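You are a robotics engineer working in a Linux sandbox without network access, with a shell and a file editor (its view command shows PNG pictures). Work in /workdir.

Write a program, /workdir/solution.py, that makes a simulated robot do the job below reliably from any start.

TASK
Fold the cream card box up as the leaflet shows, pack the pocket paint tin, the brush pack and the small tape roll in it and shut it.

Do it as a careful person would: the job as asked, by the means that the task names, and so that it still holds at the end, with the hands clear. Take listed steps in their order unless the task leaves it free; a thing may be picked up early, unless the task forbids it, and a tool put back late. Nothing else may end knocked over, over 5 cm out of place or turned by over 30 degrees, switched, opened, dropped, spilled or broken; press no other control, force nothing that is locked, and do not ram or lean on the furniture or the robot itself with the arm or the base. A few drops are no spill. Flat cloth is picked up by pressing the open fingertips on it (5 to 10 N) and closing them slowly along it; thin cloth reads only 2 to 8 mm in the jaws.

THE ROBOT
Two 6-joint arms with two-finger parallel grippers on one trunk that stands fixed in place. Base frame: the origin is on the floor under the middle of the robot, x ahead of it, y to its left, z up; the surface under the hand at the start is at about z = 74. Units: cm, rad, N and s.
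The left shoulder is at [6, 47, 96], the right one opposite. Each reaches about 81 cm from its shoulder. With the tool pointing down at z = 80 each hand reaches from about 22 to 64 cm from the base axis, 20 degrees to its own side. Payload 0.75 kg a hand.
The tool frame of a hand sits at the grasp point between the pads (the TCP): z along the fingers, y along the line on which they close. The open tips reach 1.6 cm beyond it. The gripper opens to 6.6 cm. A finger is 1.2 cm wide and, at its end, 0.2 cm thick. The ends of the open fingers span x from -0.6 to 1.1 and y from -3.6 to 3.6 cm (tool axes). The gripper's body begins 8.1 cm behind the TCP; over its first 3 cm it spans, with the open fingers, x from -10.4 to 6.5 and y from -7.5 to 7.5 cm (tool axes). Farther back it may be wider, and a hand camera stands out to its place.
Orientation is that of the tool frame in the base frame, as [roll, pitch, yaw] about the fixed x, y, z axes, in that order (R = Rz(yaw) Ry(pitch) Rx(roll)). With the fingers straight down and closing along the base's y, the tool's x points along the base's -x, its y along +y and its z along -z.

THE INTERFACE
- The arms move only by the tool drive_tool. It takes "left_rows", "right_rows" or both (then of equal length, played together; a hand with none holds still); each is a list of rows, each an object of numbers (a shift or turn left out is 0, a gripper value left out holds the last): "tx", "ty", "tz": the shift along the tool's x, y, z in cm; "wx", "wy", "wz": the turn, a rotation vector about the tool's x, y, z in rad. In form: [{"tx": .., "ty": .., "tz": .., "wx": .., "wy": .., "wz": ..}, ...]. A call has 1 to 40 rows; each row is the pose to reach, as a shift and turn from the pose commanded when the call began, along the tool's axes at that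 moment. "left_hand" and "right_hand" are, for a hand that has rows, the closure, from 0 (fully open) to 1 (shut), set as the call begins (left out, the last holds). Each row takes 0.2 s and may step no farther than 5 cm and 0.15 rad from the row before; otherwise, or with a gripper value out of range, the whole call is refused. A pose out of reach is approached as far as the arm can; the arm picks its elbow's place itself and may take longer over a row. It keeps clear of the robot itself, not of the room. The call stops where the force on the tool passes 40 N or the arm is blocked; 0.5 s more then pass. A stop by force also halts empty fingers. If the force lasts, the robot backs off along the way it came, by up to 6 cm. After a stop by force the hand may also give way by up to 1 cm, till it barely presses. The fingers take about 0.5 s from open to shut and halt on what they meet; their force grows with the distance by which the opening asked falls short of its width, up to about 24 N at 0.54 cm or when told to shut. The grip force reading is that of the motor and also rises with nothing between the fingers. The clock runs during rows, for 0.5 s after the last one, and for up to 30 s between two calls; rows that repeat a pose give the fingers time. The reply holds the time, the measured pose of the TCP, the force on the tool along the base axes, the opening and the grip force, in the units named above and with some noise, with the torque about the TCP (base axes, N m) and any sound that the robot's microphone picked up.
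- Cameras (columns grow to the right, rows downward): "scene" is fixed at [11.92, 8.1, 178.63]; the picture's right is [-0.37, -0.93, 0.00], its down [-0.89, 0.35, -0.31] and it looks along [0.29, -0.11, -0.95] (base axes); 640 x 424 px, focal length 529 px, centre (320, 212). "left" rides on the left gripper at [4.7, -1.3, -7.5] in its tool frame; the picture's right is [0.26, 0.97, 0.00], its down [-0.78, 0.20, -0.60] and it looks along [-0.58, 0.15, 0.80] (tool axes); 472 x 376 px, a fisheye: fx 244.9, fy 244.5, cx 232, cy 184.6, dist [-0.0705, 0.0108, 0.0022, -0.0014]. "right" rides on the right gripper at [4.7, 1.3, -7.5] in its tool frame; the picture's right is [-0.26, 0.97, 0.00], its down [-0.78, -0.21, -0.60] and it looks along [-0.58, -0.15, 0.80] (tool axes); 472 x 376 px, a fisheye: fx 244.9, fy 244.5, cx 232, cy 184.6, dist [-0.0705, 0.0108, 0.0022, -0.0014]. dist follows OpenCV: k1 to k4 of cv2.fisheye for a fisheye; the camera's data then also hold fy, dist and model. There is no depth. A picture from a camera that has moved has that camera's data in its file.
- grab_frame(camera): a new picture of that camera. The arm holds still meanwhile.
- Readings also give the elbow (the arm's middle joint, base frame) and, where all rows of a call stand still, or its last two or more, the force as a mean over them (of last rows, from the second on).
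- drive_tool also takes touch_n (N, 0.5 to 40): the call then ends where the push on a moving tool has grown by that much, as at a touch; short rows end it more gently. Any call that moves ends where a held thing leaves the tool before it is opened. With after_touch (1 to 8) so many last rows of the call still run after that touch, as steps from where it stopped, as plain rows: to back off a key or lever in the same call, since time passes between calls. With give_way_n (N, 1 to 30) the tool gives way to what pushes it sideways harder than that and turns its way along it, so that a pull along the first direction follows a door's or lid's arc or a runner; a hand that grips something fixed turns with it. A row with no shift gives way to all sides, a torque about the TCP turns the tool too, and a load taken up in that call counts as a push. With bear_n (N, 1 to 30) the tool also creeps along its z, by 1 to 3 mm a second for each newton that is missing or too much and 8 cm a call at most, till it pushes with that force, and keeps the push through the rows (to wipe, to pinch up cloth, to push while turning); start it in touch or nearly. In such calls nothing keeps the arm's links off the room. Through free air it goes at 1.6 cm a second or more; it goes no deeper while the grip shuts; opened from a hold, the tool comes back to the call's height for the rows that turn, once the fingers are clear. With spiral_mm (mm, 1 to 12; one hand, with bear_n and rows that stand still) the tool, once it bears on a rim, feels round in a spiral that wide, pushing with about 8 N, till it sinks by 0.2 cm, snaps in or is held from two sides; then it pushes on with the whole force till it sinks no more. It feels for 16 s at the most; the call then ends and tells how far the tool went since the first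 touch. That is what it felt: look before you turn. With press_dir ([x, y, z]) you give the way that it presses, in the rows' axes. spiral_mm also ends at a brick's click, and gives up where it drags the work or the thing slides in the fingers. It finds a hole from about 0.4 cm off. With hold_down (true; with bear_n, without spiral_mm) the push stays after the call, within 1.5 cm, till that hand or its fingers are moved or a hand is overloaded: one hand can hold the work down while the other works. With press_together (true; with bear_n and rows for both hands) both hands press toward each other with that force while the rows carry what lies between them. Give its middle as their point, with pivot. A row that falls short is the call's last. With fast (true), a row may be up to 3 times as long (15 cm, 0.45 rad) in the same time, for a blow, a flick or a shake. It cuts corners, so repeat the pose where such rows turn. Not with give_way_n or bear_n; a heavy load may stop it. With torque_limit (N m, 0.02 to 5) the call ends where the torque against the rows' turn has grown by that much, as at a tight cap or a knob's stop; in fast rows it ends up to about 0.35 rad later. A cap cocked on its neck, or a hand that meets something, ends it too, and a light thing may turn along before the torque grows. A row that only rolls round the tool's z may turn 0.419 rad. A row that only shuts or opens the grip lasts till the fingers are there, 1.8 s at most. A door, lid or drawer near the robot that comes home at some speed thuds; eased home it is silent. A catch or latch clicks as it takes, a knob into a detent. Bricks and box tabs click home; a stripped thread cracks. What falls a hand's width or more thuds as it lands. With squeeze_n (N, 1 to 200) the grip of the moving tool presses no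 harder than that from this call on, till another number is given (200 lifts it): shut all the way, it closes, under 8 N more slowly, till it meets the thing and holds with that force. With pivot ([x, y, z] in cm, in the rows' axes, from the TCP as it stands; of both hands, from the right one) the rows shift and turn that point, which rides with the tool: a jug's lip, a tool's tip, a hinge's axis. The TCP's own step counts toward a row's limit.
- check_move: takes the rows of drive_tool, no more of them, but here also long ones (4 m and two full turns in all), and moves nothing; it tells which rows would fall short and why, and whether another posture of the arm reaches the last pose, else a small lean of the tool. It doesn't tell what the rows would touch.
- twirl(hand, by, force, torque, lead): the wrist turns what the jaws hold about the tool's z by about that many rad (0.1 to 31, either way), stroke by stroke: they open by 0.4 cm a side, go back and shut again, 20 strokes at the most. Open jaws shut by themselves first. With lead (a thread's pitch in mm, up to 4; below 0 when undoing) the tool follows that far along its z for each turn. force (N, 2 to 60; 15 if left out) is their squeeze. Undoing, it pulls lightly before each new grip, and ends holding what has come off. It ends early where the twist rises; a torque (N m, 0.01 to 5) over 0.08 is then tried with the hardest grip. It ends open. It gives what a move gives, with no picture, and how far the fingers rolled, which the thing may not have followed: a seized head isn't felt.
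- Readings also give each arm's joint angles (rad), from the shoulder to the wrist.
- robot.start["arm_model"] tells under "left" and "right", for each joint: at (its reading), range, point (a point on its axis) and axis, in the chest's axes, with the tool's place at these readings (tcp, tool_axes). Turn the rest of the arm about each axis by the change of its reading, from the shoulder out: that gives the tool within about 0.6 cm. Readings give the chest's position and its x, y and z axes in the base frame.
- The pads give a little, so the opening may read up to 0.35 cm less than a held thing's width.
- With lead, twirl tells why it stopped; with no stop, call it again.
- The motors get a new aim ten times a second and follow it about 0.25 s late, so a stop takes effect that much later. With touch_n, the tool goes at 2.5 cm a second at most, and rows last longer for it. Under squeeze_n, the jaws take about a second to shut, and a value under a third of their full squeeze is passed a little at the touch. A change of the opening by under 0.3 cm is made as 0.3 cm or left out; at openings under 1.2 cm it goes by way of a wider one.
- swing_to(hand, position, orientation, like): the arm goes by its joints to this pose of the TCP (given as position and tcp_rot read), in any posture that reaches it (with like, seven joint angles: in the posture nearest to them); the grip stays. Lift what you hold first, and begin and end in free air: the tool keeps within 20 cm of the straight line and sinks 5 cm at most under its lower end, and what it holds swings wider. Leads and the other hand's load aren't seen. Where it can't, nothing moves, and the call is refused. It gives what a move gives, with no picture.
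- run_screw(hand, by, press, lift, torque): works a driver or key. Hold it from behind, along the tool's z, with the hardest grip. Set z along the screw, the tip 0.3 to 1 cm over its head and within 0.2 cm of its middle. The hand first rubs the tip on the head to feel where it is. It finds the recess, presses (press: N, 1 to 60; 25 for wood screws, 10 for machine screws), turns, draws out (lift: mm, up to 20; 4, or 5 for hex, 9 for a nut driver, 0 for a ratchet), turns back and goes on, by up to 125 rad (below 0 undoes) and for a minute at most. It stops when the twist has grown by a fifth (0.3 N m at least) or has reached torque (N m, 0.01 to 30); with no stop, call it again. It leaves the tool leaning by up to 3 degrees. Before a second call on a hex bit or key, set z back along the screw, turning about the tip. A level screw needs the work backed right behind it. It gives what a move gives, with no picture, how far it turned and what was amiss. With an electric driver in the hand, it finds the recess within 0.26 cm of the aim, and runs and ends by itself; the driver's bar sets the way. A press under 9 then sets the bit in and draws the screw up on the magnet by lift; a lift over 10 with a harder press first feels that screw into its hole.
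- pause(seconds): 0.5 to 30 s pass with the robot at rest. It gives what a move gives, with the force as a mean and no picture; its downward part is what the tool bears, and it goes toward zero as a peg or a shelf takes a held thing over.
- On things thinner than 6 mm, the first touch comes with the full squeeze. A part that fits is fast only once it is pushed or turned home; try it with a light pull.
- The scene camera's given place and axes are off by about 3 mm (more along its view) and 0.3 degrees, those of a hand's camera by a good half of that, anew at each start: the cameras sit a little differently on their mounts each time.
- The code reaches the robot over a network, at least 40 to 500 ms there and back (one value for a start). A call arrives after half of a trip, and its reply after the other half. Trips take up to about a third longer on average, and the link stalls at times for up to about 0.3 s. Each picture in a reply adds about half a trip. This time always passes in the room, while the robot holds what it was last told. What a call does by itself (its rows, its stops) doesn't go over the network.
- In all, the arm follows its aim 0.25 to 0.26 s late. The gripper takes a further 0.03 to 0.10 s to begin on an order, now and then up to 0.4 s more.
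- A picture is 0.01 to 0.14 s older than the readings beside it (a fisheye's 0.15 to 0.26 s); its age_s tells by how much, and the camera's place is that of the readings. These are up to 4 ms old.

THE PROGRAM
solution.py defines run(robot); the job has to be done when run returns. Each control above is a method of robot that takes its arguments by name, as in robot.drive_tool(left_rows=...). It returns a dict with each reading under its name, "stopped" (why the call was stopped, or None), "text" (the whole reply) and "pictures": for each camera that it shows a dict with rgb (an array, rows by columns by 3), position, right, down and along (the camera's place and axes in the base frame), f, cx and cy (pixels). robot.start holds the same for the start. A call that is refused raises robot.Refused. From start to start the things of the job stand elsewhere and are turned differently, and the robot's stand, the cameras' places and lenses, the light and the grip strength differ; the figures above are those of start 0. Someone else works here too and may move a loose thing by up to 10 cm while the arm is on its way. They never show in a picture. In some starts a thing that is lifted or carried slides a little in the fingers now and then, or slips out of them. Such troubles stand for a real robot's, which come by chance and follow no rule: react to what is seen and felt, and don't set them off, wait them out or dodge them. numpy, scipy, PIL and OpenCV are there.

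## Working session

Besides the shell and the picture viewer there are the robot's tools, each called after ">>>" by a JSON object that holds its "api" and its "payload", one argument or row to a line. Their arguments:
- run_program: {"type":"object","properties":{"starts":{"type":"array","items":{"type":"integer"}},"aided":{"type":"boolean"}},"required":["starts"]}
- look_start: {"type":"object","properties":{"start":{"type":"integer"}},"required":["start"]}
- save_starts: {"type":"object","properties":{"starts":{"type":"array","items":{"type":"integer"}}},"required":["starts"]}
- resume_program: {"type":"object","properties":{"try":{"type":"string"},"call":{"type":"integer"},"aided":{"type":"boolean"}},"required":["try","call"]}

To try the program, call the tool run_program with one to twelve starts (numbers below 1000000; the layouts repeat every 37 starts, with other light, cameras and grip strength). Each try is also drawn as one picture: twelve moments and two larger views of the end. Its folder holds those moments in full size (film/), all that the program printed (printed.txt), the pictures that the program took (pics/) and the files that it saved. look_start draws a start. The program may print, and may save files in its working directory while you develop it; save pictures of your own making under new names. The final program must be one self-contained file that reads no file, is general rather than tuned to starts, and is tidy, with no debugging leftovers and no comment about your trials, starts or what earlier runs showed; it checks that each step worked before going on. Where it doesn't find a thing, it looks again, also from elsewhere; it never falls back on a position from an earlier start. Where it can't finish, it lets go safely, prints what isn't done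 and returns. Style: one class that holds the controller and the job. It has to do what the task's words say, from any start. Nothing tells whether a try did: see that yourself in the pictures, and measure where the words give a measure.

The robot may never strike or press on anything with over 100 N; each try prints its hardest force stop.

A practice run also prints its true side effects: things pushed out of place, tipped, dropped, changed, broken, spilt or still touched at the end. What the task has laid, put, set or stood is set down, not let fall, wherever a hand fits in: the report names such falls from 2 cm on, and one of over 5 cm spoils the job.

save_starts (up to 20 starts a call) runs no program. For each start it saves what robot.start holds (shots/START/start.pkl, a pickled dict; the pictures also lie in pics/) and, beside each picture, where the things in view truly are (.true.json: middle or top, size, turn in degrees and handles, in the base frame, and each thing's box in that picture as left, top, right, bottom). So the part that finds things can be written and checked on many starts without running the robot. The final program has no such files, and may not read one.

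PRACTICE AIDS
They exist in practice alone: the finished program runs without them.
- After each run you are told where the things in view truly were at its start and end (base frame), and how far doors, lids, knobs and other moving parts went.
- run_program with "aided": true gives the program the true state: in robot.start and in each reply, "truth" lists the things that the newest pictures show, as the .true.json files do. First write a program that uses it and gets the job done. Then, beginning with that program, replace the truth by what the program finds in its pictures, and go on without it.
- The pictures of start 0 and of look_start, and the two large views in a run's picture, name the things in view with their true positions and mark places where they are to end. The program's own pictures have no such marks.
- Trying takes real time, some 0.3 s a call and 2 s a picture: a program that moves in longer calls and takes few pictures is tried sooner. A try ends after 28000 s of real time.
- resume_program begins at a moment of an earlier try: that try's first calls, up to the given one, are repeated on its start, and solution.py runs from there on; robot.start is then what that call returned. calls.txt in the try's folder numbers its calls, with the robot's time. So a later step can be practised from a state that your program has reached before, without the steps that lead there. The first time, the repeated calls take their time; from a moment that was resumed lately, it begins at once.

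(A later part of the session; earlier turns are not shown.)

```bash
cd /workdir/dev; cat p6.py
```

```text
    # ---- the job
    def look(self, h, *names):
        """Check the box's place, and the named panels, from where the hand stands."""
        self.wait(.5)
        before = self.O
        if self.take_in(self.view(h), names, (.35, .35, .02)) is False and not self.mishaps or np.linalg.norm(self.O - before) > 2:
            raise InterruptedError('the box is not where it was')

    def overview(self):
        for h in sorted(HANDS, key=lambda h: self.goal[h][0][2], reverse=True): self.park(h)
        self.wait(.5)
        return self.view('scene')

    def vantage(self, target, hands=HANDS):
        """A picture from over a point."""
        target = vec(*target[:2], self.table + 2)
        def options(h):
            return [(c + 8 * abs(R[:, 0] @ self.B[:, 1]), [(target + R @ (TIP - self.mount[h][0] - vec(-7.5, 0, 32)), R)], h) for c, R in self.attitudes(h, target, (0, 12, 24))]
        _, poses, h = min((self.ranked(h, options(h), 6.6)[0] for h in hands), key=lambda o: o[0])
        self.park(HANDS[h == 'left'])
        if h in self.astray: self.gauge(h)
        self.travel(h, *poses[0], grip=6.6, squeeze_n=200); self.wait(.5)
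        self.watcher = h
        return self.view(h)

    def survey(self, *names):
        """Find where the box lies and how far the named panels are bent, from one place after another till a picture shows it all."""
        found = False
        for aside in (0, 4, -5, 8, -1):
            target = np.mean([self.panel_block(n)[0] for n in names or ['base']], 0) * .75 + self.at(0, 4) * .25 + self.B[:, 1] * aside
            view = self.vantage(target, [HANDS[aside < 0]] if aside else HANDS)
            if self.take_in(view, names, (.9, .9, .05)) or self.take_in(view, names, (.9, .9, .05), True):
                found = True
                if all(view['agreed'][[name in lineage(n) for n in PANELS]].sum() > 3 for name in names): return
            elif not found: self.take_in(self.overview(), (), (.9, .9, .05), True)
        if not found: raise RuntimeError('the box is not to be seen')

    def back_off(self, why):
        """Set down what is held, open the jaws and draw both hands back, the one that holds the card down last."""
        self.note('BACK OFF', why)
        load, self.load = self.load, None
        self.mishaps += 1
        with suppress(InterruptedError):
            if load and self.gap('right') > 1: self.go('right', vec(*self.goal['right'][0][:2], self.table + 1), step=.5, touch_n=12)
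        for h in sorted(HANDS, key=self.gap, reverse=True):
            if self.goal[h][0][2] > self.table + 16: continue
            with suppress(InterruptedError): self.shift(h, .3 * W, grip=6.6 * (self.gap(h) > .15), rows=6, squeeze_n=200)
            with suppress(InterruptedError): self.shift(h, -3 * self.goal[h][1][:, 2] + 4 * W, step=1.)

    def step(self, what, act, check=None):
        self.note('==', what)
        try:
            act(); self.mishaps = 0
        except InterruptedError as why: self.back_off(why)
        for _ in range(3):
            try: return (check or self.survey)()
            except InterruptedError as why: self.back_off(why)
        raise RuntimeError(what)

    def attempt(self, what, done, act, tries=4, check=None):
        """Act and look until a step is done."""
        for _ in range(tries):
            if done(): return
            self.place_box(*self.place, 2.2)
            self.step(what, act, check)
        if not done(): raise RuntimeError(what)

    def crease(self, name, fold, over, least):
        """Bend a panel over by more each time, until it stays at the least angle."""
        def act():
            nonlocal over
            if self.angle[name] > .6 * least: over = min(over + (least + 4 - self.angle[name]), 176)
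            fold(name, over)
        self.attempt(f'folding the {name} panel', lambda: self.angle[name] > least, act, check=lambda: self.survey(*[PANELS[name][0]] * name.endswith(' ear'), name))

    def find_blank(self):
        middle = np.mean([self.robot.start[h + '_position'][1] for h in HANDS]) + 15
        for y in (middle, middle - 14, middle + 14):
            self.x[PLACE] = 42, y, 0
            self.park(HANDS[bool(y < middle)])
            views = [self.overview(), *map(self.view, HANDS)]
            if any(self.search(view, np.arange(-180, 180, 3)) for view in views): return
        raise RuntimeError('the box is not to be seen')

    def begin(self):
        """Find the blank, and learn from looking at it how the arms and their cameras truly stand."""
        self.find_blank()
        for h in HANDS:
            if not any(self.calibrate(h) or self.find_blank() for _ in range(3)): raise RuntimeError(f'the {h} camera does not show the box')
        self.doubt(slice(SLACK.start), 0)

    def get_bearings(self):
        self.near, self.far, self.right = self.O[0] - 12, self.O[0] + 14, self.O[1] - 29
        views = [self.look_down(x, self.O[1] - dy, 18) for x, dy in ((40, 30), (24, 24))] + [self.overview(), *map(self.view, HANDS)]
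        for _ in range(2): self.measure_table(views)
        for view in views[::-1]:
            poses = {n: self.spot(view, n) for n in SIZES}
            self.items.update({n: p for n, p in poses.items() if p is not None})
        for name in SIZES:
            if name not in self.items: self.find(name)
        self.out, self.home, self.low = max(self.near + 16.8, 40.3), max(self.near + 7.5, 36), max(self.near + 10, 38)

    def fold_walls(self):
        y = self.make_room((self.low, self.out, self.home))
        self.survey()
        for side, x in (('far', self.low), ('near', self.out)):
            self.place_box(x, y)
            self.crease(side, self.fold_side, 157, 88)

    def fold_ears(self):
        y = self.O[1]
        self.place_box(self.home, y)
        for name in HINGES:
            if name.endswith(' ear'): self.crease(name, self.fold_ear, *((148, 66) if 'front' in name else (167, 88.5)))
        self.place_box(self.low, y)

    def fold_front(self):
        def rolled(): return self.angle['front'] > 82 and self.angle['rim'] + self.angle['inner'] > 168
        def roll():
            if not rolled(): self.heard = ''
            self.raise_front() if self.angle['front'] < 35 else self.roll_in()
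        def check(): self.survey(*['front'] * (not self.firm))
        self.attempt('raising the front wall', lambda: self.angle['front'] > 35, self.raise_front, 5, check)
        for side in () if rolled() else ('near', 'far'):
            self.bend(**{side: min(self.angle[side], 79)})
            self.attempt(f'righting the {side} side', lambda: self.angle[side] > 85, lambda: self.right_side(side), 3, lambda: self.survey(side))
        self.attempt('rolling the front wall in', lambda: self.firm, roll, 6, check)

    def pack_all(self):
        for name in SIZES: self.find(name)
        clear = [y + 11.8 for name, pose in self.items.items() for x, y in footprint(name, pose) if abs(x - self.low) < 13]
        self.place_box(self.low, min(max(self.right + 10.5, -7, *clear), self.O[1]))
        for name in SIZES: self.pack(name)

    def fold_lid(self):
        y = max(self.right + 5.5, -17)
        wings = {'near wing': max(self.near + 15.6, 39.5), 'far wing': self.home}
        for _ in range(3):
            for name, x in wings.items():
                if self.angle[name] <= 89: self.place_box(x, y)
                self.crease(name, self.fold_wing, 162, 89)
            self.crease('flap', self.fold_flap, 114, 52)
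            self.place_box(self.low, max(self.right + 9.5, -7))
            self.survey(*wings)
            if all(self.angle[name] > 89 for name in wings): return

    def shut_lid(self):
        def bent(): return self.angle['back'] + self.angle['lid']
        def act():
            self.shut, propped = False, bent() < 155
            try:
                if propped: self.raise_lid('left', 'right')
                self.tuck('right')
            except InterruptedError:
                if self.angle['back'] > 48 and self.angle['lid'] < 70: self.bend(back=46, lid=rest_angle(self.angle['lid']), flap=62)
                raise
            if propped: self.shift('left', 3 * W + 5 * self.B[:, 1])
            self.shift('right', 7 * W); self.wait(5)
        self.attempt('shutting the lid', lambda: self.shut and bent() > 160, act, 5, lambda: self.survey('back'))

    def work(self, *stages):
        """Do the stages in turn; one that is cut short is taken up again from what has been reached."""
        stages = stages or (self.begin, self.get_bearings, self.fold_walls, self.fold_ears, self.fold_front, self.pack_all, self.fold_lid, self.shut_lid)
        for i, stage in enumerate(stages):
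            self.note('#####', stage.__name__)
            for left in (3, 2, 1, 0):
                try:
                    stage()
                    break
                except (InterruptedError, RuntimeError, self.robot.Refused) as why:
                    self.back_off(why)
                    if left < 3 * isinstance(why, RuntimeError) or not left: return self.finish(why, stages[i:])
        self.finish()

    def finish(self, why=None, undone=()):
        for h in sorted(HANDS, key=lambda h: self.goal[h][0][2], reverse=True):
            with suppress(InterruptedError, self.robot.Refused): self.park(h)
        print(f'Given up ({why}). Not done: ' + ', '.join(s.__name__.replace('_', ' ') for s in undone) if undone else 'The box is folded, packed and shut.')
```

```bash
cd /workdir/dev; cat p3.py
```

```text
    # ---- box model
    @property
    def O(self): return vec(*self.x[PLACE][:2], self.table)

    @property
    def B(self): return turn(W, np.degrees(self.x[PLACE][2]))

    @property
    def angle(self): return dict(zip(HINGES, np.degrees(self.x[FOLDS])))

    def at(self, u, v, w=0.): return self.O + self.B @ vec(u, v, w)

    def doubt(self, where, spread):
        """Forget how part of the estimate hangs together with the rest."""
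        index = np.arange(len(self.x))[where]
        self.P[index, :] = 0; self.P[:, index] = 0; self.P[index, index] = np.square(spread)

    def placed(self, name, angles=None):
        """Rotation and shift that carry a panel from the flat blank to its place in the box frame."""
        parent, hinge, out, _ = PANELS[name]
        if parent is None: return np.eye(3), np.zeros(3)
        angles = angles or self.angle
        R, t = self.placed(parent, angles); own = turn(np.cross(out, W), angles[name]); pivot = vec(*hinge, .15)
        return R @ own, t + R @ (pivot - own @ pivot)

    def panel_block(self, name):
        R, t = self.placed(name); outline = np.array(PANELS[name][3]); lo, hi = outline.min(0), outline.max(0)
        return self.at(*(R @ vec(*(lo + hi) / 2, .15) + t)), self.B @ R, vec(*(hi - lo) / 2, .15)

    def frames(self, angles=None):
        """Every panel's rotation and shift from the flat blank to the base frame."""
        angles, O, B = angles or self.angle, self.O, self.B
        own = [self.placed(n, angles) for n in PANELS]
        return np.array([B @ R for R, _ in own]), np.array([O + B @ t for _, t in own])

    # ---- seeing
    @staticmethod
    def given(picture):
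        u, _, v = np.linalg.svd(np.column_stack([picture['right'], picture['down'], picture['along']]))
        return np.array(picture['position'], float), u @ v

    def view(self, name, picture=None):
        picture = picture or self.call('grab_frame', camera=name)['pictures'][name]
        rgb = np.float32(picture['rgb']) + 4; shade, warmth = np.log(rgb.mean(2)), np.log(rgb[..., 0] / rgb[..., 2])
        view = dict(picture, name=name, pose=self.given(picture), shade=blur(shade, .7), warmth=blur(warmth, 1), red=blur(np.log(rgb[..., 0] / rgb[..., 1]), 1))
        view['brown'] = blur(2 * warmth - shade / 2, .7) + 6 * blur(np.abs(blur(shade, .6) - blur(shade, 1.1)), 1)
        view['gloom'] = np.float32((view['shade'] < np.percentile(view['shade'], 96) - 1.2) & (view['warmth'] < np.median(view['warmth']) + .15))
        view['robot'] = np.vstack([self.hand_balls(h)[:10] * [1, 1, 1, 1.15] if h == name else np.vstack([self.hand_balls(h), self.arm_balls(h)]) for h in HANDS])
        if name in HANDS:
            R = view['pose'][1] @ self.mount[name][1].T
            view['q'] = self.ik(name, view['pose'][0] - R @ self.mount[name][0], R)
        return view

    def eye(self, view):
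        """Where the camera truly stood, by the present estimate."""
        name, (p, R) = view['name'], view['pose']
        if name in HANDS:
            (p0, R0, _), (p1, R1, _) = self.fk(name, view['q']), self.fk(name, view['q'] + self.x[JOINTS[name]] + self.x[SLACK])
            p, R = p1 + R1 @ R0.T @ (p - p0), R1 @ R0.T @ R
        seat = self.x[SEAT[name]]
        return p + R @ seat[:3], R @ exp_rot(seat[3:])

    @staticmethod
    def project(view, eye, points):
        d = (points - eye[0]) @ eye[1]
        if view.get('model') == 'fisheye':
            r = np.hypot(d[..., 0], d[..., 1]) + 1e-9; a = np.minimum(np.arctan2(r, d[..., 2]), 1.5)
            scale = a * np.polyval([*view['dist'][::-1], 1], a * a) / r
        else:
            scale = 1 / np.maximum(d[..., 2], 1e-3)
        return d[..., :2] * scale[..., None] * [view['f'], view.get('fy', view['f'])] + [view['cx'], view['cy']]

    @staticmethod
    def sample(image, pixels): return map_coordinates(image, [pixels[..., 1], pixels[..., 0]], order=1, mode='nearest')

    @staticmethod
    def first_hit(frames, origin, points):
        """How far along the rays to points (1 is at the point) the card is first met."""
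        o, d = (origin - frames[1])[:, None] @ frames[0], (points - origin) @ frames[0]
        s = (.15 - o[..., 2]) / (d[..., 2] + 1e-9)
        hit = o + d * s[..., None]; hit[..., 2] = 1
        return np.where((s > 0) & (HULLS @ hit.transpose(0, 2, 1) < 0).all(1), s, np.inf).min(0)

    def in_sight(self, view, X):
        """Which of the points X lie within the picture and not behind the robot."""
        eye = self.eye(view); ray = X - eye[0]; depth = np.linalg.norm(ray, axis=1); half = np.array(view['shade'].shape[::-1]) / 2
        centre = view['robot'][:, :3] - eye[0]; along = ray @ centre.T / depth[:, None]; s = np.clip(along, 0, depth[:, None])
        return ((np.abs(self.project(view, eye, X) - half) < half - 6).all(1) & (ray @ eye[1][:, 2] > .5 * depth)
                & (s * s - 2 * s * along + (centre**2).sum(1) > view['robot'][:, 3]**2).all(1))

    def outline(self, view, panels=slice(None), angles=None):
        """The edges of panels that the view should show: panel, point in the blank, pixel, normal in the picture, and the width in pixels of
        the brown cut face (0 for an edge that shows as the card's border against the table)."""
        eye, frames, a = self.eye(view), self.frames(angles), angles or self.angle
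        covered = [n.endswith('front ear') and a['front'] > 80 or n.endswith(('back ear', 'wing', 'flap', 'inner')) and a['back'] + a['lid'] > 160 for n in PANELS]
        panel, point, tangent, normal, cut = (e[np.isin(EDGES[0], np.setdiff1d(np.arange(len(PANELS))[panels], np.flatnonzero(covered)))] for e in EDGES)
        R = frames[0][panel]; X, tangent, normal = (np.einsum('nij,nj->ni', R, a) for a in (point, tangent, normal))
        X += frames[1][panel]; ray = X - eye[0]; depth = np.linalg.norm(ray, axis=1)
        across = np.cross(ray, tangent); across /= np.linalg.norm(across, axis=1)[:, None]
        across *= np.where((normal * across).sum(1) < 0, -1, 1)[:, None]
        rise = (R[:, :, 2] * across).sum(1); border = X + R[:, :, 2] * .15 * np.sign(rise)[:, None]
        probes = border + across * (.25 + depth[:, None] * .008), border + across * .06, border - across * .2, X + normal * .1
        beside, near, within, on = self.first_hit(frames, eye[0], np.vstack(probes)).reshape(4, -1)
        clear = np.isinf(beside) & np.isinf(near)
        width = .3 * np.abs(rise) * view['f'] / depth * (cut & ((normal * ray).sum(1) < 0) & (beside > 1 + .8 / depth))
        lined = width > np.where(clear, 1.4, .7)
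        X, point = np.where(lined[:, None], X, border), point + np.outer(.15 * np.sign(rise) * ~lined, W)
        pixel, along, beyond = self.project(view, eye, np.stack([X, X + .05 * tangent, X + .05 * across]))
        along -= pixel; length = np.linalg.norm(along, axis=1)
        n = along[:, ::-1] * [1, -1] / (length[:, None] + 1e-9); n *= np.sign(((beyond - pixel) * n).sum(1))[:, None]
        clear &= eye[0][0] + ray[:, 0] * (self.table - eye[0][2]) / ray[:, 2] > self.near + .4
        seen = np.where(lined, on > 1 - .6 / depth, clear & (within > 1 - 1 / depth)) & self.in_sight(view, X) & (length > .02 * view['f'] / depth)
        seen &= np.maximum(*(self.sample(view['gloom'], pixel + d * n) for d in (-4, 4))) < .5
        if (seen & ~lined).any(): seen &= lined | (self.sample(view['warmth'], pixel + 5 * n) < np.median(self.sample(view['warmth'], (pixel - 4 * n)[seen & ~lined])) + .14)
        return panel[seen], point[seen], pixel[seen], n[seen], (width * lined)[seen]

    def contrast(self, view, pixel, n, width, reach):
        """How plainly an edge shows (1 and more: plainly) at half-pixel steps along the normals."""
        at = pixel[:, None] + np.arange(-reach - 3, reach + 3.1, .5)[None, :, None] * n[:, None]
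        strength, lined = np.zeros((len(at), at.shape[1] - 12)), width > 0
        shade, warmth = (self.sample(view[k], at[~lined]) for k in ('shade', 'warmth'))
        step, tint = shade[:, 4:-8] - shade[:, 8:-4], warmth[:, 4:-8] - warmth[:, 8:-4]
        lighter, warmer = shade[:, :-12] - shade[:, 12:], warmth[:, :-12] - warmth[:, 12:]
        strength[~lined] = np.hypot(step, 2 * tint) * ((warmer > .08) | (warmer > -.03) & (lighter > .2)) * (lighter < 1.05) / .12
        at, n, width = at[lined, 6:-6], n[lined, None], width[lined, None, None]
        def brown(d): return sum(self.sample(view['brown'], at + d * n + t * n[..., ::-1] * [1, -1]) for t in (-1.5, 0, 1.5)) / 3
        middle = (brown(width * .22) + brown(width * -.22)) / 2
        a, b = (middle - brown(s * (width / 2 + 2.2)) for s in (1, -1))
        strength[lined] = (np.minimum(a, b) + .15 * np.abs(a - b) * (np.minimum(a, b) > 0)) / (.05 + .045 * np.minimum(width[..., 0], 3))
        return strength

    def merit(self, view, panels=slice(None), angles=None, reach=1.5):
        """The number of edge points that the picture bears out, less the number that it denies; edges that fall together count once."""
        _, _, pixel, n, width = self.outline(view, panels, angles)
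        strength = (self.contrast(view, pixel, n, width, reach) * (1 - .4 * np.linspace(-1, 1, int(4 * reach + 1))**2)).max(1, initial=0)
        return ((np.clip(strength, 0, 2) - 1) / np.exp(-cdist(pixel, pixel, 'sqeuclidean') / 14).sum(1)).sum()

    def slopes(self, view, panel, point, n):
        """Where points of the card lie along the normals n in the picture, and how that changes with the estimate."""
        eye, (Rs, ts), name = self.eye(view), self.frames(), view['name']
        X = np.einsum('nij,nj->ni', Rs[panel], point) + ts[panel]
        at = (self.project(view, eye, X) * n).sum(1)
        g = np.column_stack([(self.project(view, eye, X + d * 1e-3) * n).sum(1) - at for d in np.eye(3)]) * 1e3
        def spin(centre): return np.cross(X - centre, g)
        J = np.zeros((len(X), len(self.x)))
        J[:, SEAT[name]] = -np.hstack([g @ eye[1], spin(eye[0]) @ eye[1]])
        if name in HANDS:
            tcp, _, arm = self.fk(name, view['q'] + self.x[JOINTS[name]])
            J[:, JOINTS[name]] = J[:, SLACK] = -np.hstack([g, spin(tcp)]) @ arm
        J[:, PLACE] = np.column_stack([g[:, :2], spin(self.O)[:, 2]])
        for i, (_, hinge, out, _) in enumerate(list(PANELS.values())[1:]):
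            J[:, FOLDS.start + i] = spin(Rs[i + 1] @ vec(*hinge, .15) + ts[i + 1]) @ (Rs[i + 1] @ np.cross(out, W)) * CARRIES[panel, i]
        return at, J, np.linalg.norm(g, axis=1)

    def correct(self, prior, J, error, weight):
        """One step of the estimate toward what was measured; gives the covariance after it."""
        H = J.T @ (J * weight[:, None])
        after = np.linalg.solve(np.eye(len(prior)) + self.P @ H, self.P)
        self.x = prior + after @ (J.T @ (weight * error) + H @ (self.x - prior))
        return (after + after.T) / 2

    def align(self, view, prior, reaches, panels):
        """Draw the model's edges onto the picture's. Gives the covariance and, for the points that should be seen, their panels,
        whether they agree, and how much each tells of the box's place along u and along v."""
        for reach in reaches:
            panel, point, pixel, n, width = self.outline(view, panels)
            if len(pixel) < 8: return self.P, panel, panel < 0, pixel * 0
            strength = self.contrast(view, pixel, n, width, reach)
            best = np.clip((strength * (1 - .5 * np.linspace(-1, 1, strength.shape[1])**2)).argmax(1), 1, strength.shape[1] - 2)
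            a, b, c = (strength[np.arange(len(best)), best + k] for k in (-1, 0, 1))
            found = (b > 1) & (b >= a) & (b >= c)
            target = (pixel * n).sum(1) - reach + (best + np.clip((a - c) / (2 * a - 4 * b + 2 * c - 1e-6), -.5, .5)) / 2
            for _ in range(2):
                at, J, scale = self.slopes(view, panel, point, n)
                after = self.correct(prior, J, target - at, found / np.hypot(.7, .06 * scale)**2 / (1 + ((target - at) / (.3 * reach))**2)**2)
        return after, panel, found & (np.abs(target - at) < np.maximum(1.3, .11 * scale)), (J[:, PLACE][:, :2] @ self.B[:2, :2] / scale[:, None])**2

    def observe(self, view, tries=1, panels=slice(None), least=20):
        """Update the estimate if the picture bears the model out (True). False if it denies the model, None if it leaves that open."""
        self.doubt(SLACK, vec(1.5, 2, 2.5, 4, 5, 4) * 1e-3)
        prior, results = self.x.copy(), []
        panel, point, _, n, _ = self.outline(view, panels)
        view['slack'] = np.zeros(6)
        if len(panel) < 8: return None
        J = self.slopes(view, panel, point, n)[1]
        spread = np.sqrt(np.percentile(((J @ self.P) * J).sum(1), 80))
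        reaches = [r for r in (26, 18, 12, 8, 5) if r < 3.5 * spread + 2] + [3, 3]
        sizes, modes = np.linalg.eigh(self.P @ J.T @ J @ self.P)
        kicks = [self.P @ J.T @ J @ m for m in modes.T[::-1][:3]]
        kicks = [k * 1.2 * spread / np.sqrt(np.mean((J @ k)**2) + 1e-12) * s for k in kicks for s in (1, -1)]
        for kick in ([0] + kicks)[:tries]:
            self.x = prior + kick
            after, panel, agree, share = self.align(view, prior, reaches, panels)
            results.append(((agree - .3).sum(), self.x, after, panel, agree, share))
            if (agree - .85).sum() > 0 and agree.sum() > 40: break
        _, x, after, panel, agree, share = max(results, key=lambda r: r[0])
        denied = ((agree - .4) @ share < -2.5).any()
        good = not denied and agree.sum() > max(.55 * len(agree), least)
        self.note('see', view['name'], agree.sum(), len(agree), len(results), 'spread %.1f' % spread, '' if good else 'DENIED' if denied else 'OPEN')
        self.x, self.P = (x, after) if good else (prior, self.P)
        view['slack'], view['agreed'] = self.x[SLACK].copy(), np.bincount(panel, agree, len(PANELS))
        self.x[SLACK] = 0
        return True if good else False if denied else None

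    def trials(self, name):
        """The angles at which a panel, and those that bend with it, may have been left."""
        def rolled(front, roll):
            rim = np.interp(roll, (0, 50, 90, 118, 180), (0, 4, 14, 38, 88))
            return dict(front=front, rim=rim, inner=roll - rim)
        if name == 'inner': return [rolled(self.angle['front'], roll) for roll in range(0, 130, 3)]
        if name == 'front':
            return ([rolled(0, roll) for roll in range(0, 80, 4)] + [rolled(front, roll) for front in (15, 28, 36, 42, 46, 49, 52, 55, 59) for roll in range(20, 130, 5)]
                    + [rolled(front, 180) for front in (86, 88, 90)])
        if name == 'back':
            flap = min(self.angle['flap'], 64)
            return ([dict(back=back, lid=lid, flap=flap) for back in range(0, 49, 2) for lid in range(0, 57 if back > 42 else back // 2 + 1, 2)]
                    + [dict(back=88, lid=lid, flap=88) for lid in (78, 83, 88, 93) if self.angle['lid'] > 70])
        return [{name: a} for a in np.arange(-50 * name.endswith(' ear'), 121, 2.5)]

    def bend(self, **angles):
        for name, a in angles.items(): self.x[FOLDS.start + HINGES.index(name)] = np.radians(a)

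    def read_hinge(self, view, name):
        """Set a hinge to the angle that the picture bears out best."""
        own = np.array([n == name or name in lineage(n) and not n.endswith(' ear') for n in PANELS])
        self.x[SLACK], angle, peaks, fits, trials = view['slack'], self.angle, [], [], self.trials(name)
        def surprise(t): return min(sum(abs(t[n] - angle[n]) for n in t) / 10, 3)
        for trial in sorted(trials, key=lambda t: surprise(t) - self.merit(view, own, angle | t, 1.5 + (len(t) > 1))):
            if len(peaks) < 3 * len(trials[0]) and all(max(abs(trial[n] - p.get(n, 90)) for n in trial) > 7 for p in peaks): peaks.append(trial)
        before = self.x.copy(); self.doubt(FOLDS, .04 * own[1:])
        for peak in peaks:
            self.x = before.copy(); self.bend(**peak)
            self.align(view, self.x.copy(), (3, 3), own)
            fits.append((self.merit(view) - surprise(peak), self.x[FOLDS]))
        self.x = before; self.x[FOLDS], self.x[SLACK] = max(fits, key=lambda f: f[0])[1], 0

    def take_in(self, view, names, spread, lost=False):
        """Read from a picture where the box lies and how far the named panels are bent; gives the verdict as observe does."""
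        before, ears = self.x.copy(), [n for n in HINGES if n.endswith(' ear') and PANELS[n][0] in names and self.angle[n] < -10 and n not in names]
        known = np.array([not set(names) & set(lineage(n)) for n in PANELS])
        self.doubt(PLACE, spread); self.doubt(FOLDS, .015 * (np.abs(self.x[FOLDS]) > .1))
        seen = bool(self.search(view, np.degrees(self.x[PLACE][2]) + np.arange(-45, 46, 3), known)) if lost else self.observe(view, 7, known, 12)
        if names and seen is not False:
            for name in [*names, *ears]: self.read_hinge(view, name)
            self.doubt(PLACE, (.12, .12, .008) if seen else spread)
            self.doubt(FOLDS, [.04 if set(names) & set(lineage(n)) else .025 * (abs(a) > 5) for n, a in self.angle.items()])
            seen = self.observe(view, 1, least=15)
        if not seen: self.x = before
        return seen

    def plan(self, view, image, height, grid):
        """The picture as a map of the level plane at a height over the table."""
        pixels = np.float32(self.project(view, self.eye(view), np.dstack([*grid, np.full_like(grid[0], self.table + height)])))
        return cv2.remap(image, pixels, None, cv2.INTER_LINEAR, borderMode=cv2.BORDER_REPLICATE)

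    def search(self, view, yaws, panels=slice(None)):
        """Find the box anywhere on the table by its outline."""
        cell, half = .4, 90
        grid = np.meshgrid(np.arange(-20, 110, cell), np.arange(-70, 90, cell))
        shade, warmth = (self.plan(view, view[k], .2, grid) for k in ('shade', 'warmth'))
        floor = np.percentile(shade[100:280, 110:220], 90) - 1.
        gx, gy = (cv2.Sobel(np.maximum(shade, floor) + 2 * warmth, cv2.CV_32F, *d) / 8 for d in ((1, 0), (0, 1)))
        size = np.hypot(gx, gy) + .06; gx, gy = blur(gx / size, 1), blur(gy / size, 1)
        eye, best = self.eye(view)[0], (-np.inf,)
        for yaw in yaws:
            self.x[PLACE][2] = np.radians(yaw); shape = np.zeros((2 * half + 1,) * 2, np.uint8)
            for R, t, panel in zip(*self.frames(), PANELS.values()):
                X = np.column_stack([panel[3], np.full(len(panel[3]), .15)]) @ R.T + t
                X = eye + (X - eye) * ((self.table + .2 - eye[2]) / (X[:, 2:] - eye[2]))
                cv2.fillPoly(shape, [np.int32(((X - self.O)[:, :2] / cell + half) * 16)], 255, cv2.LINE_AA, 4)
            score = sum(cv2.filter2D(g, -1, cv2.Sobel(np.float32(shape), cv2.CV_32F, *d)) for g, d in ((gx, (1, 0)), (gy, (0, 1))))
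            i = np.unravel_index(score.argmax(), score.shape)
            if score[i] > best[0]: best = score[i], grid[0][i], grid[1][i], np.radians(yaw)
        self.x[PLACE] = best[1:]; self.doubt(PLACE, (.6, .6, .03))
        return self.observe(view, 7, panels)

    def finger_corner(self, view, pixel):
        x, y = np.round(pixel).astype(int) - 16
        patch = cv2.resize(np.float32(view['rgb'][y:y + 32, x:x + 32]).mean(2), None, fx=4, fy=4, interpolation=cv2.INTER_CUBIC)
        dark, light = np.percentile(patch[-12:], 15), np.percentile(patch[:12], 10)
        labels = cv2.connectedComponents(np.uint8(patch < dark + min(light - dark, 90) / 2))[1]
        rows, columns = np.nonzero(labels == np.bincount(labels[-1], minlength=2)[1:].argmax() + 1)
        if light < dark + 30 or not len(rows) or rows.min() < 4: return vec(np.nan, np.nan)
        return (vec(columns[rows <= rows.min() + 1].mean(), rows.min()) + .5) / 4 - .5 + [x, y]

    def seat_camera(self, h, views):
        """Tell how the camera sits on the hand from where it shows the open fingers' corners."""
        p, R = self.mount[h]
        def pixels(seat): return self.project(views[0], (p + R @ seat[:3], R @ exp_rot(seat[3:])), CORNERS)
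        seen = np.array([np.ravel([self.finger_corner(v, c) for c in pixels(np.zeros(6))]) for v in views])
        if (np.isfinite(seen).sum(0) < 2).any(): return
        seat, J = self.x[SEAT[h]], np.zeros((4, len(self.x)))
        J[:, SEAT[h]] = np.column_stack([(pixels(seat + d) - pixels(seat)).ravel() * 1e4 for d in np.eye(6) * 1e-4])
        self.P = self.correct(self.x.copy(), J, np.nanmedian(seen, 0) - pixels(seat).ravel(), np.full(4, 1.5))

    def calibrate(self, h):
        """Look at the flat blank from several postures, which tells how far the arm's joints are off their readings."""
        views, agreed = [self.view(h, self.robot.start['pictures'][h])], 0
        self.park(HANDS[h == 'left'])
        for u, v, w, roll, tilt, way in ((0, 0, 15, 0, 0, 0), (-7, 8, 10, -80, 20, 80), (-7, -9, 9, 0, 25, 0), (7, -6, 9, 90, 25, -50), (7, 9, 8, 0, 30, 40),
                                         (0, 6, 7, -80, 5, 0), (-6, 0, 8, 100, 20, -90), (0, 16, 12, 45, 10, 0), (-5, -5, 13, -45, 20, 40), (3, 0, 12, 0, 25, 0)):
            p = self.at(u, v, w); home = self.toward(h, p)
            wanted = lean(turn(W, way) @ home, tilt) @ upright(turn(W, roll - 90) @ home)
            options = [(np.degrees(np.linalg.norm(log_rot(wanted.T @ R))) + d * 3, [(p + home * d, R), (p + home * d - 1.2 * W, R)], None)
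                       for _, R in self.attitudes(h, p) for d in (0, 5, 10, 15)]
            self.travel(h, *self.ranked(h, options, 6.6, avoid=self.hand_balls(HANDS[h == 'left']))[0][1][0], grip=6.6)
            self.settle(h, -1.2 * W); self.wait(.5)
            views.append(self.view(h)); agreed += bool(self.observe(views[-1], 7))
            if agreed == 7: break
        self.seat_camera(h, views)
        self.goal[h] = self.tip(h)
        self.gauge(h); self.park(h)
        return agreed >= 4

    def table_map(self, view, xs, ys):
        """The colours (shade, warmth, redness) on a grid over the table, and where the view shows neither robot nor box."""
        X = np.dstack([*np.meshgrid(xs, ys, indexing='ij'), np.full((len(xs), len(ys)), self.table)]).reshape(-1, 3)
        pixel = self.project(view, self.eye(view), X)
        free = self.in_sight(view, X) & np.isinf(self.first_hit(self.frames(), self.eye(view)[0], X))
        return np.column_stack([self.sample(view[k], pixel) for k in ('shade', 'warmth', 'red')]).reshape(len(xs), -1, 3), free.reshape(len(xs), -1)

    def bare(self, view):
        """The bare table's colour in a view."""
        colour, free = self.table_map(view, np.arange(self.near + 1, self.far - 1), np.arange(self.right + 1, self.right + 55))
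        return np.median(colour[free], 0) if free.sum() > 20 else np.full(3, np.nan)

    def measure_table(self, views):
        """Find the table's near and right edges and the foot of the leaflet."""
        xs, ys = np.arange(6, 90, .4), np.arange(-60, 50, .4)
        votes = 0
        for view in views:
            colour, free = self.table_map(view, xs, ys); shade, warmth, _ = np.moveaxis(colour - self.bare(view), 2, 0)
            votes = votes + free * np.isfinite(shade) * np.where((np.abs(warmth) < .11) & (shade > -.65) & (shade < .27), 1., -1.)
        def rise(profile, places, low, high):
            step = np.convolve(profile, np.r_[np.linspace(.5, 1, 9), 0, -np.linspace(1, .5, 9)], 'same')
            return places[np.where((places > low) & (places < high), step, -np.inf).argmax()]
        def rows(low, high): return votes[:, (ys > low) & (ys < high)].sum(1)
        def columns(low, high): return votes[(xs > low) & (xs < high)].sum(0)
        self.near = rise(rows(self.O[1] - 28, self.O[1] + 5), xs, 14, self.O[0] - 5)
        self.right = rise(columns(self.near + 2, self.near + 32), ys, -52, self.O[1] - 18)
        self.far = rise(-rows(self.right + 20, self.right + 50), xs, self.near + 28, self.near + 55)
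        end = rise(-columns(self.far + 1, self.far + 6), ys, self.right + 3, self.right + 30)
        tilt = lean(U, 15)
        self.blocks = [(vec(self.far, end + 25, self.table) + tilt @ vec(4, 0, 16), tilt, vec(4, 25, 18)), (vec(0, 0, self.table), np.eye(3), vec(17.7, 70, 11.3))]
        self.note('table', np.round([self.near, self.right, self.far, end], 1))

    def item_block(self, name):
        x, y, yaw = self.items[name]
        return vec(x, y, self.table + SIZES[name][2] / 2), turn(W, yaw), SIZES[name] / 2

    def spot(self, view, name):
        """A thing's pose (x, y, turn), found by its colour and fitted to its silhouette; None if the view doesn't show it well."""
        size, cell, eye = SIZES[name], .12, self.eye(view)[0]
        xs, ys = np.arange(self.near - 4, self.far + 20, cell), np.arange(self.right - 4, self.right + 66, cell)
        warmth, red = (self.plan(view, view[k], size[2], np.meshgrid(xs, ys)) - b for k, b in zip(('warmth', 'red'), self.bare(view)[1:]))
        mask = {'paint tin': warmth < -.24, 'brush pack': (red > .42) & (warmth < 1.75 * red), 'tape roll': (warmth - red > .34) & (red < .45 * (warmth - red))}[name]
        mask = cv2.morphologyEx(cv2.morphologyEx(np.uint8(mask), cv2.MORPH_OPEN, np.ones((2, 2))), cv2.MORPH_CLOSE, np.ones((9, 9)))
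        ways = np.array([heading(a)[:2] for a in range(0, 360, 10)]).T
        best = .2, None
        for contour in cv2.findContours(mask, cv2.RETR_EXTERNAL, cv2.CHAIN_APPROX_NONE)[0]:
            hull = cv2.convexHull(contour)
            if not .5 < cv2.contourArea(hull) * cell**2 / (size[0] * size[1]) < 2.2: continue
            points = hull[:, 0] * cell + [xs[0], ys[0]]; reach = (points @ ways).max(0)
            rim = np.column_stack([points[(points @ ways).argmax(0)] + .3 * ways.T, np.full(36, self.table + size[2])])
            shown = self.in_sight(view, rim) & (self.first_hit(self.frames(), eye, rim) > 1)
            if shown.sum() < 27: continue
            shrink = (eye[2] - self.table - size[2]) / (eye[2] - self.table)
            def misfit(a):
                top = footprint(name, a)
                return ((np.vstack([top, eye[:2] + (top - eye[:2]) * shrink]) @ ways).max(0) + a[3] - reach)[shown]
            fit = min((least_squares(misfit, [*points.mean(0), yaw, 0], x_scale=[1, 1, 20, 1]) for yaw in (0, 60, 120)), key=lambda f: f.cost)
            error = np.hypot(fit.fun.std(), fit.x[3] * .4)
            self.note('fit', name, view['name'], np.round(fit.x, 2), round(fit.fun.std(), 2), shown.sum()) if error > .2 else 0
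            if error < best[0] and fit.x[0] > self.near - 2 and fit.x[1] > self.right - 2: best = error, fit.x[:3] * [1, 1, name != 'tape roll']
        return best[1]
```

```bash
cd /workdir/dev; cat p4.py
```

```text
    # ---- moving things about
    def slide(self, h, path, force=10):
        """Drag what the fingertip presses on through the points of path."""
        R, z = self.goal[h][1], self.goal[h][0][2]
        way = unit((path[0] - self.goal[h][0]) * vec(1, 1, 0))
        self.shift(h, way * .1, push=(way * .35 - W) * force, rows=2)
        self.move(h, [(vec(*p[:2], z), R) for p in path], step=.7, ease=2, push=(way * .35 - W) * force)
        self.shift(h, 0, push=-force * W, rows=2)

    def presser(self, hands, spots, path, avoid=None):
        """Hand, point and attitude for pressing on one of spots (cost, u, v) and following path(point)."""
        ways = []
        for h in hands:
            options = [(extra + c, [(p, R)], (h, p, R)) for extra, u, v in spots for p in [self.at(u, v, .3)] if min(p[0], path(p)[-1][0]) > self.near + 2
                       for c, R in self.attitudes(h, p)]
            ways += [(cost + 20 * max(0, 1 - self.margin(h, [(x, R) for x in path(p)], 0, avoid)), (h, p, R))
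                     for cost, _, (_, p, R) in self.ranked(h, options, 0, keep=40, avoid=avoid, panels=self.standing())]
        self.note('presser', round(min(w[0] for w in ways)))
        return min(ways, key=lambda w: w[0])[1]

    def turn_box(self):
        """Pin one end of the box with the right hand and swing the other round with the left."""
        yaw = np.degrees(self.x[PLACE][2])
        pins = [(0, 0, -15.5), (4, 0, -10.6)] if self.angle['front'] + abs(self.angle['inner']) < 8 else [(0, 0, -3), (2, 0, 0)]
        _, pin, R = self.presser(['right'], pins, lambda p: [p])
        def path(p): return [pin + turn(W, -a) @ (p - pin) for a in np.linspace(0, yaw * 1.05 + 2.5 * np.sign(yaw), 6)[1:]]
        spots = [(0, u, 10.6) for u in (-11, 11) if self.angle['far'] + self.angle['near'] < 5] + [(3, u, 25) for u in (-6, 0, 6)] + [(10, 0, 10.6)] * (pins[0][2] < -10)
        _, p, S = self.presser(['left'], spots, path, self.balls('right', pin, R, 0))
        self.hold('right', pin, R, 4); self.hold('left', p, S, 11)
        self.slide('left', path(self.goal['left'][0]), 11)
        self.x[PLACE] = *(pin + turn(W, -yaw) @ (self.O - pin))[:2], 0
        self.let_go('left'); self.let_go('right')

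    def drag_box(self, to):
        flat = [(0, 0, 10.6), (3, 0, 16), (0, 0, -3), (0, 0, 2)] + [(1, 0, -10.6)] * bool(self.angle['front'] < 5)
        h, p, R = self.presser(HANDS, flat, lambda p: [p + to - self.O])
        self.park(HANDS[h == 'left']); self.hold(h, p, R, 8)
        self.slide(h, [self.goal[h][0] + to - self.O], 8)
        self.x[PLACE][:2] = to[:2]
        self.let_go(h)

    def lead_box(self, to):
        """Take the finished tray by its double wall, which also sets it square."""
        h = 'right'
        def ends(R):
            p, back = self.at(0, -7.8, 3.1), self.B.T
            return [(p, R), (to + back @ (p - self.O), back @ R)]
        R = self.best(h, [(c, ends(R), R) for c, R in self.squared(self.B[:, 1])], 4)
        self.travel(h, ends(R)[0][0] - 7 * R[:, 2], R, grip=4, squeeze_n=200)
        self.look(h)
        start, end = ends(R)
        self.move(h, [start], step=1.5, ease=2)
        self.grip(h, 0, rows=8, squeeze_n=16)
        if not .5 < self.gap(h) < 1.4: raise InterruptedError('the double wall is not in the fingers')
        self.move(h, [end], step=.8, swing=.02, ease=2, push=-1.5 * W)
        self.grip(h, 4, squeeze_n=200)
        self.shift(h, -6 * end[1][:, 2], step=1.5)
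        self.x[PLACE] = *to[:2], 0

    def place_box(self, x, y, slack=1.1):
        """Bring the box to a place on the table, square to its edges."""
        self.place = x, y; to = vec(x, y, self.table)
        def askew(): return abs(np.degrees(self.x[PLACE][2])) > (6 if self.angle['far'] < 5 else 9) * slack**.5
        for _ in range(8):
            if not askew() and np.linalg.norm(to - self.O) < slack: return
            self.step('moving the box into reach', lambda: self.lead_box(to) if self.firm else self.turn_box() if askew() else self.drag_box(to))
        if np.linalg.norm(to - self.O) > 3: raise RuntimeError('moving the box into reach')

    def relocate(self, work, gap, cost):
        """If there is a free place where the work on the box is much better within reach, bring the box there and begin the step anew."""
        room = self.room_map([footprint(n, p) for n, p in self.items.items() if n not in self.packed])
        Rs, ts = self.frames(); rim = (np.einsum('nij,nj->ni', Rs[EDGES[0]], EDGES[1]) + ts[EDGES[0]])[:, :2]
        best = cost - 16, None
        for x, y in itertools.product(np.arange(max(self.near + 7.5, 34), self.far - 15, 2), np.arange(max(self.right + 5.5, -17) if self.packed else max(self.right + 10, -8), self.right + 43, 2)):
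            d = vec(x, y, self.table) - self.O; far = np.linalg.norm(d)
            if far < 1.5 or far > 13 or min(room(rim + d[:2] * t).min() for t in (.3, .6, 1)) < min(1.2, room(rim).min() - .1): continue
            for h in work:
                options = [(c + far, [(p + d, *rest) for p, *rest in poses], None) for c, poses, _ in work[h] if c + far < best[0]
                           and all(p[2] > self.table + 1.2 or p[0] + d[0] - 3.3 * abs(R[0, 1]) > self.near + 1 for p, R, *_ in poses)]
                best = min([best] + [(c, (x, y)) for c, *_ in self.ranked(h, options, gap)], key=lambda b: b[0])
        self.note('relocate', round(cost), best)
        if best[1]:
            self.place_box(*best[1])
            raise InterruptedError('the box has been brought into reach')

    def box_track(self, places):
        """The outlines that the box's panels cover as it is turned square and dragged through places."""
        pin = self.at(0, -15.5); yaw = np.degrees(self.x[PLACE][2])
        poses = [(pin + turn(W, -a) @ (self.O - pin), yaw - a) for a in np.linspace(0, yaw, 4)]
        for x, y in places: poses += [(p, 0) for p in np.linspace(poses[-1][0], vec(x, y, 0), 8)]
        shapes = [(np.column_stack([p[3], np.zeros(len(p[3]))]) @ R.T + t) for n, p in PANELS.items() for R, t in [self.placed(n)]]
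        return [(shape @ turn(W, a).T + p)[:, :2] for p, a in poses for shape in shapes]

    def room_map(self, outlines):
        """A function that tells how far points on the table lie from the outlines."""
        image = np.ones((400, 400), np.uint8)
        for outline in outlines: cv2.fillPoly(image, [np.int32((outline + [0, 55]) * 4 * 16)], 0, shift=4)
        distance = cv2.distanceTransform(image, cv2.DIST_L2, 5) / 4
        return lambda points: self.sample(distance, (points + [0, 55]) * 4)

    def parking(self, name, items, room, reach, spacing):
        """The nearest pose for a thing, lying along x, that room finds clear and that keeps its distance from the other things."""
        places = np.dstack(np.meshgrid(np.arange(self.near, self.far, .5), np.arange(self.right, self.right + 22, .5))).reshape(-1, 2)
        half = SIZES[name][:2] / 2
        shape = places[:, None] + np.dstack(np.meshgrid(np.linspace(-1, 1, 7), np.linspace(-1, 1, 3))).reshape(-1, 2) * half
        others = self.room_map([footprint(n, p) for n, p in items.items() if n != name])
        fingers = places[:, None] + [[0, half[1] + 1], [0, -half[1] - 1]]
        good = ((room(shape).min(1) > 0) & (others(shape).min(1) > spacing) & (others(fingers).min(1) > 1.8) & (places - half > [self.near + .6, self.right + .6]).all(1)
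                & (np.linalg.norm(places - self.arm['right']['point'][1][:2], axis=1) < reach))
        if good.any(): return vec(*min(places[good], key=lambda p: np.linalg.norm(p - items[name][:2]) - min(p[1] - half[1] - self.right, 2)), 0)

    def plan_room(self, xs):
        """Choose where the box is folded, and the new places of the things that lie in the way."""
        plans = []
        for y in np.arange(min(3, self.right + 37.5), 18):
            pry = [footprint('tape roll', vec(xs[-1], y - 19.5, 0))]
            distance = self.room_map(self.box_track([(x, y) for x in xs]) + pry)
            for order in itertools.permutations(self.items):
                items, moves = dict(self.items), []
                for name in order:
                    outline = footprint(name, items[name])
                    if distance(np.linspace(outline, np.roll(outline, 1, 0), 6)).min() > 1.3: continue
                    items[name] = self.parking(name, items, lambda p: distance(p) - 1.9, 61, 1.3)
                    if items[name] is None: break
                    moves.append((name, items[name]))
                else: plans.append((y * 1.5 + max(y - 7, 0) * 3 + sum(4 + np.linalg.norm((p - self.items[n])[:2]) * .2 for n, p in moves), y, moves))
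            if plans and y > min(p[1] for p in plans) + 4: break
        if not plans: raise RuntimeError('there is no room to fold the box')
        return min(plans, key=lambda p: p[0])[1:]

    def look_down(self, x, y, height):
        R = upright(V); self.travel('right', self.reachable('right', vec(x, y, self.table + height), R), R, grip=6.6); self.wait(.5)
        return self.view('right')

    def find(self, name):
        """Look for a thing, first where it was seen last and then from other places."""
        posts = [(self.near + dx, self.right + dy, 16) for dx, dy in ((6, 9), (22, 8), (34, 4), (12, 22), (26, 20))]
        for i, post in enumerate([None] + posts):
            if post is None and name not in self.items:
                pose = self.spot(self.overview(), name)
                if pose is None: continue
                self.items[name] = pose
            x, y, z = post or (*self.items[name][:2] - [7, 0], 12)
            view = self.look_down(max(x, 22), y, z)
            poses = {n: self.spot(view, n) for n in SIZES}
            self.items.update({n: p for n, p in poses.items() if p is not None})
            if poses[name] is not None: return
        raise RuntimeError(f'the {name} is not to be seen')

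    def grasps(self, name, to, rise):
        """(cost, poses, tag) of the ways to take a thing and bring it to a pose."""
        pose, round_ = self.items[name], name == 'tape roll'
        for spin, tip, cant in itertools.product(range(0, 360, 30) if round_ else (0, 180), (0, 12, -12, 23, -23, 33, -33), (0, 6, -6)):
            G = turn(W, spin) @ lean(U, tip) @ lean(V, cant) @ upright(V)
            for change in range(-120, 121, 30) if round_ else (to[2] - pose[2] + 90) % 180 - 90 + vec(0, 180, -180):
                def poses(G=G, change=change):
                    return [(vec(*(pose + (to - pose) * t)[:2], self.table + .5 + .5 * abs(G[2, 0]) + z), turn(W, pose[2] + change * t) @ G)
                            for t, z in ((0, 0), (0, rise), (.33, rise), (.67, rise), (1, rise), (1, .3 * (rise > 4)))]
                yield abs(tip) * .4 + abs(cant) * 1.5 + abs(change) * .02, poses, (G, change)

    def fetch(self, name):
        """Slide a thing that can't be taken where it lies to a better place."""
        h, p = 'right', vec(*self.items[name][:2], self.table + SIZES[name][2])
        room = self.room_map(self.box_track([])[:len(PANELS)] + [footprint(n, x) for n, x in self.items.items() if n != name])
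        outline = footprint(name, self.items[name]); outline = np.linspace(outline, np.roll(outline, 1, 0), 5).reshape(-1, 2)
        def merit(d):
            clear = [room(outline + d[:2] * t).min() for t in np.linspace(0, 1, 8)]
            if min(clear) < min(clear[0], 1) - .1 or (outline + d[:2] < [self.near + .6, self.right + .6]).any(): return -np.inf
            return min(clear[-1], 3.5) * 3 - max(np.linalg.norm((p + d - self.arm[h]['point'][1])[:2]), 55) - np.linalg.norm(d) * .1
        d = max((heading(a) * r for a in range(0, 360, 15) for r in range(2, 17)), key=merit)
        if np.isinf(merit(d)): raise RuntimeError(f'the {name} is hemmed in')
        R = self.best(h, [(c, [(p, R), (p + d, R)], R) for c, R in self.attitudes(h, p)], 0, panels=self.standing())
        self.travel(h, p - 7 * R[:, 2], R, grip=6.6)
        p = vec(*self.confirm(name)[:2], p[2])
        self.grip(h, 0, rows=1, squeeze_n=200)
        self.press(h, p, 7); self.slide(h, [p + d], 7); self.let_go(h)

    def confirm(self, name):
        self.wait(.5)
        pose, known = self.spot(self.view('right'), name), self.items[name]
        if pose is None: raise InterruptedError(f'the {name} is not under the hand')
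        pose[2] = known[2] + (pose[2] - known[2] + 90) % 180 - 90
        self.items[name] = pose
        if np.linalg.norm((pose - known) * [1, 1, .1]) > 1.5: raise InterruptedError(f'the {name} has moved')
        return pose

    def carry(self, name, to, rise, then=np.zeros(3)):
        """Take a thing, lift it by rise, lower it at to, slide it on by then and let it go."""
        h, width = 'right', SIZES[name][1]
        opening = min(width + 1.9, 6.6)
        cost, poses, (G, change) = self.ranked(h, self.grasps(name, to, rise), width + .8, enough=.6, panels=self.standing(), items=set(self.items) - {name})[0]
        self.note('grasp', name, round(cost), np.round(G[:, 2], 2), round(change))
        if cost > 45: return self.fetch(name)
        (p, R), known = poses[0], self.items[name]
        self.travel(h, p - 7.5 * R[:, 2], R, grip=6.6, squeeze_n=200)
        pose = self.confirm(name)
        p, R = vec(*pose[:2], p[2]), turn(W, pose[2] - known[2]) @ R
        self.move(h, [(p - 3 * R[:, 2], R), (p, R)], step=.9, ease=2, grip=opening)
        self.grip(h, 0, rows=10, squeeze_n=8)
        if abs(self.gap(h) - width + .15) > .6: raise InterruptedError(f'the {name} is not in the fingers')
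        self.load = name
        self.shift(h, rise * W, step=1.5)
        self.move(h, poses[2:5], step=2., ease=2)
        if self.gap(h) < width - .8: raise InterruptedError(f'the {name} has slipped')
        self.go(h, poses[5][0] + W * .5, step=1., ease=2)
        if then.any(): self.shift(h, then, step=.6, ease=2)
        self.shift(h, -.6 * W, step=.25, push=-1. * W)
        self.load = None
        self.grip(h, min(width + .7, 6.6), squeeze_n=200)
        self.shift(h, -8 * self.goal[h][1][:, 2], step=1.5)
        self.items[name] = vec(*(to + then)[:2], to[2])

    def make_room(self, xs):
        """Put aside what lies in the box's way; gives the y at which it is to be folded."""
        for _ in range(9):
            y, moves = self.plan_room(xs)
            self.note('room', y, moves)
            if not moves: return y
            try: self.carry(*moves[0], 2.4)
            except InterruptedError as why: self.back_off(why)
            self.find(moves[0][0])
        raise RuntimeError('making room for the box')

    def lies_packed(self, name):
        x, y, yaw = self.items[name]; u, v = ((footprint(name, self.items[name]) - self.O[:2]) @ self.B[:2, :2]).T
        return np.abs(u).max() < 7.2 and v.min() > -6.5 and v.max() < 8

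    def pack(self, name):
        def put():
            u, v, yaw, short = BERTHS[name]
            self.carry(name, vec(*self.at(u, v - short)[:2], yaw + np.degrees(self.x[PLACE][2])), 6, self.B[:, 1] * short)
        self.find(name)
        self.attempt(f'packing the {name}', lambda: self.lies_packed(name), put, 6, lambda: (self.survey(), self.find(name)))
        self.packed.append(name)
```

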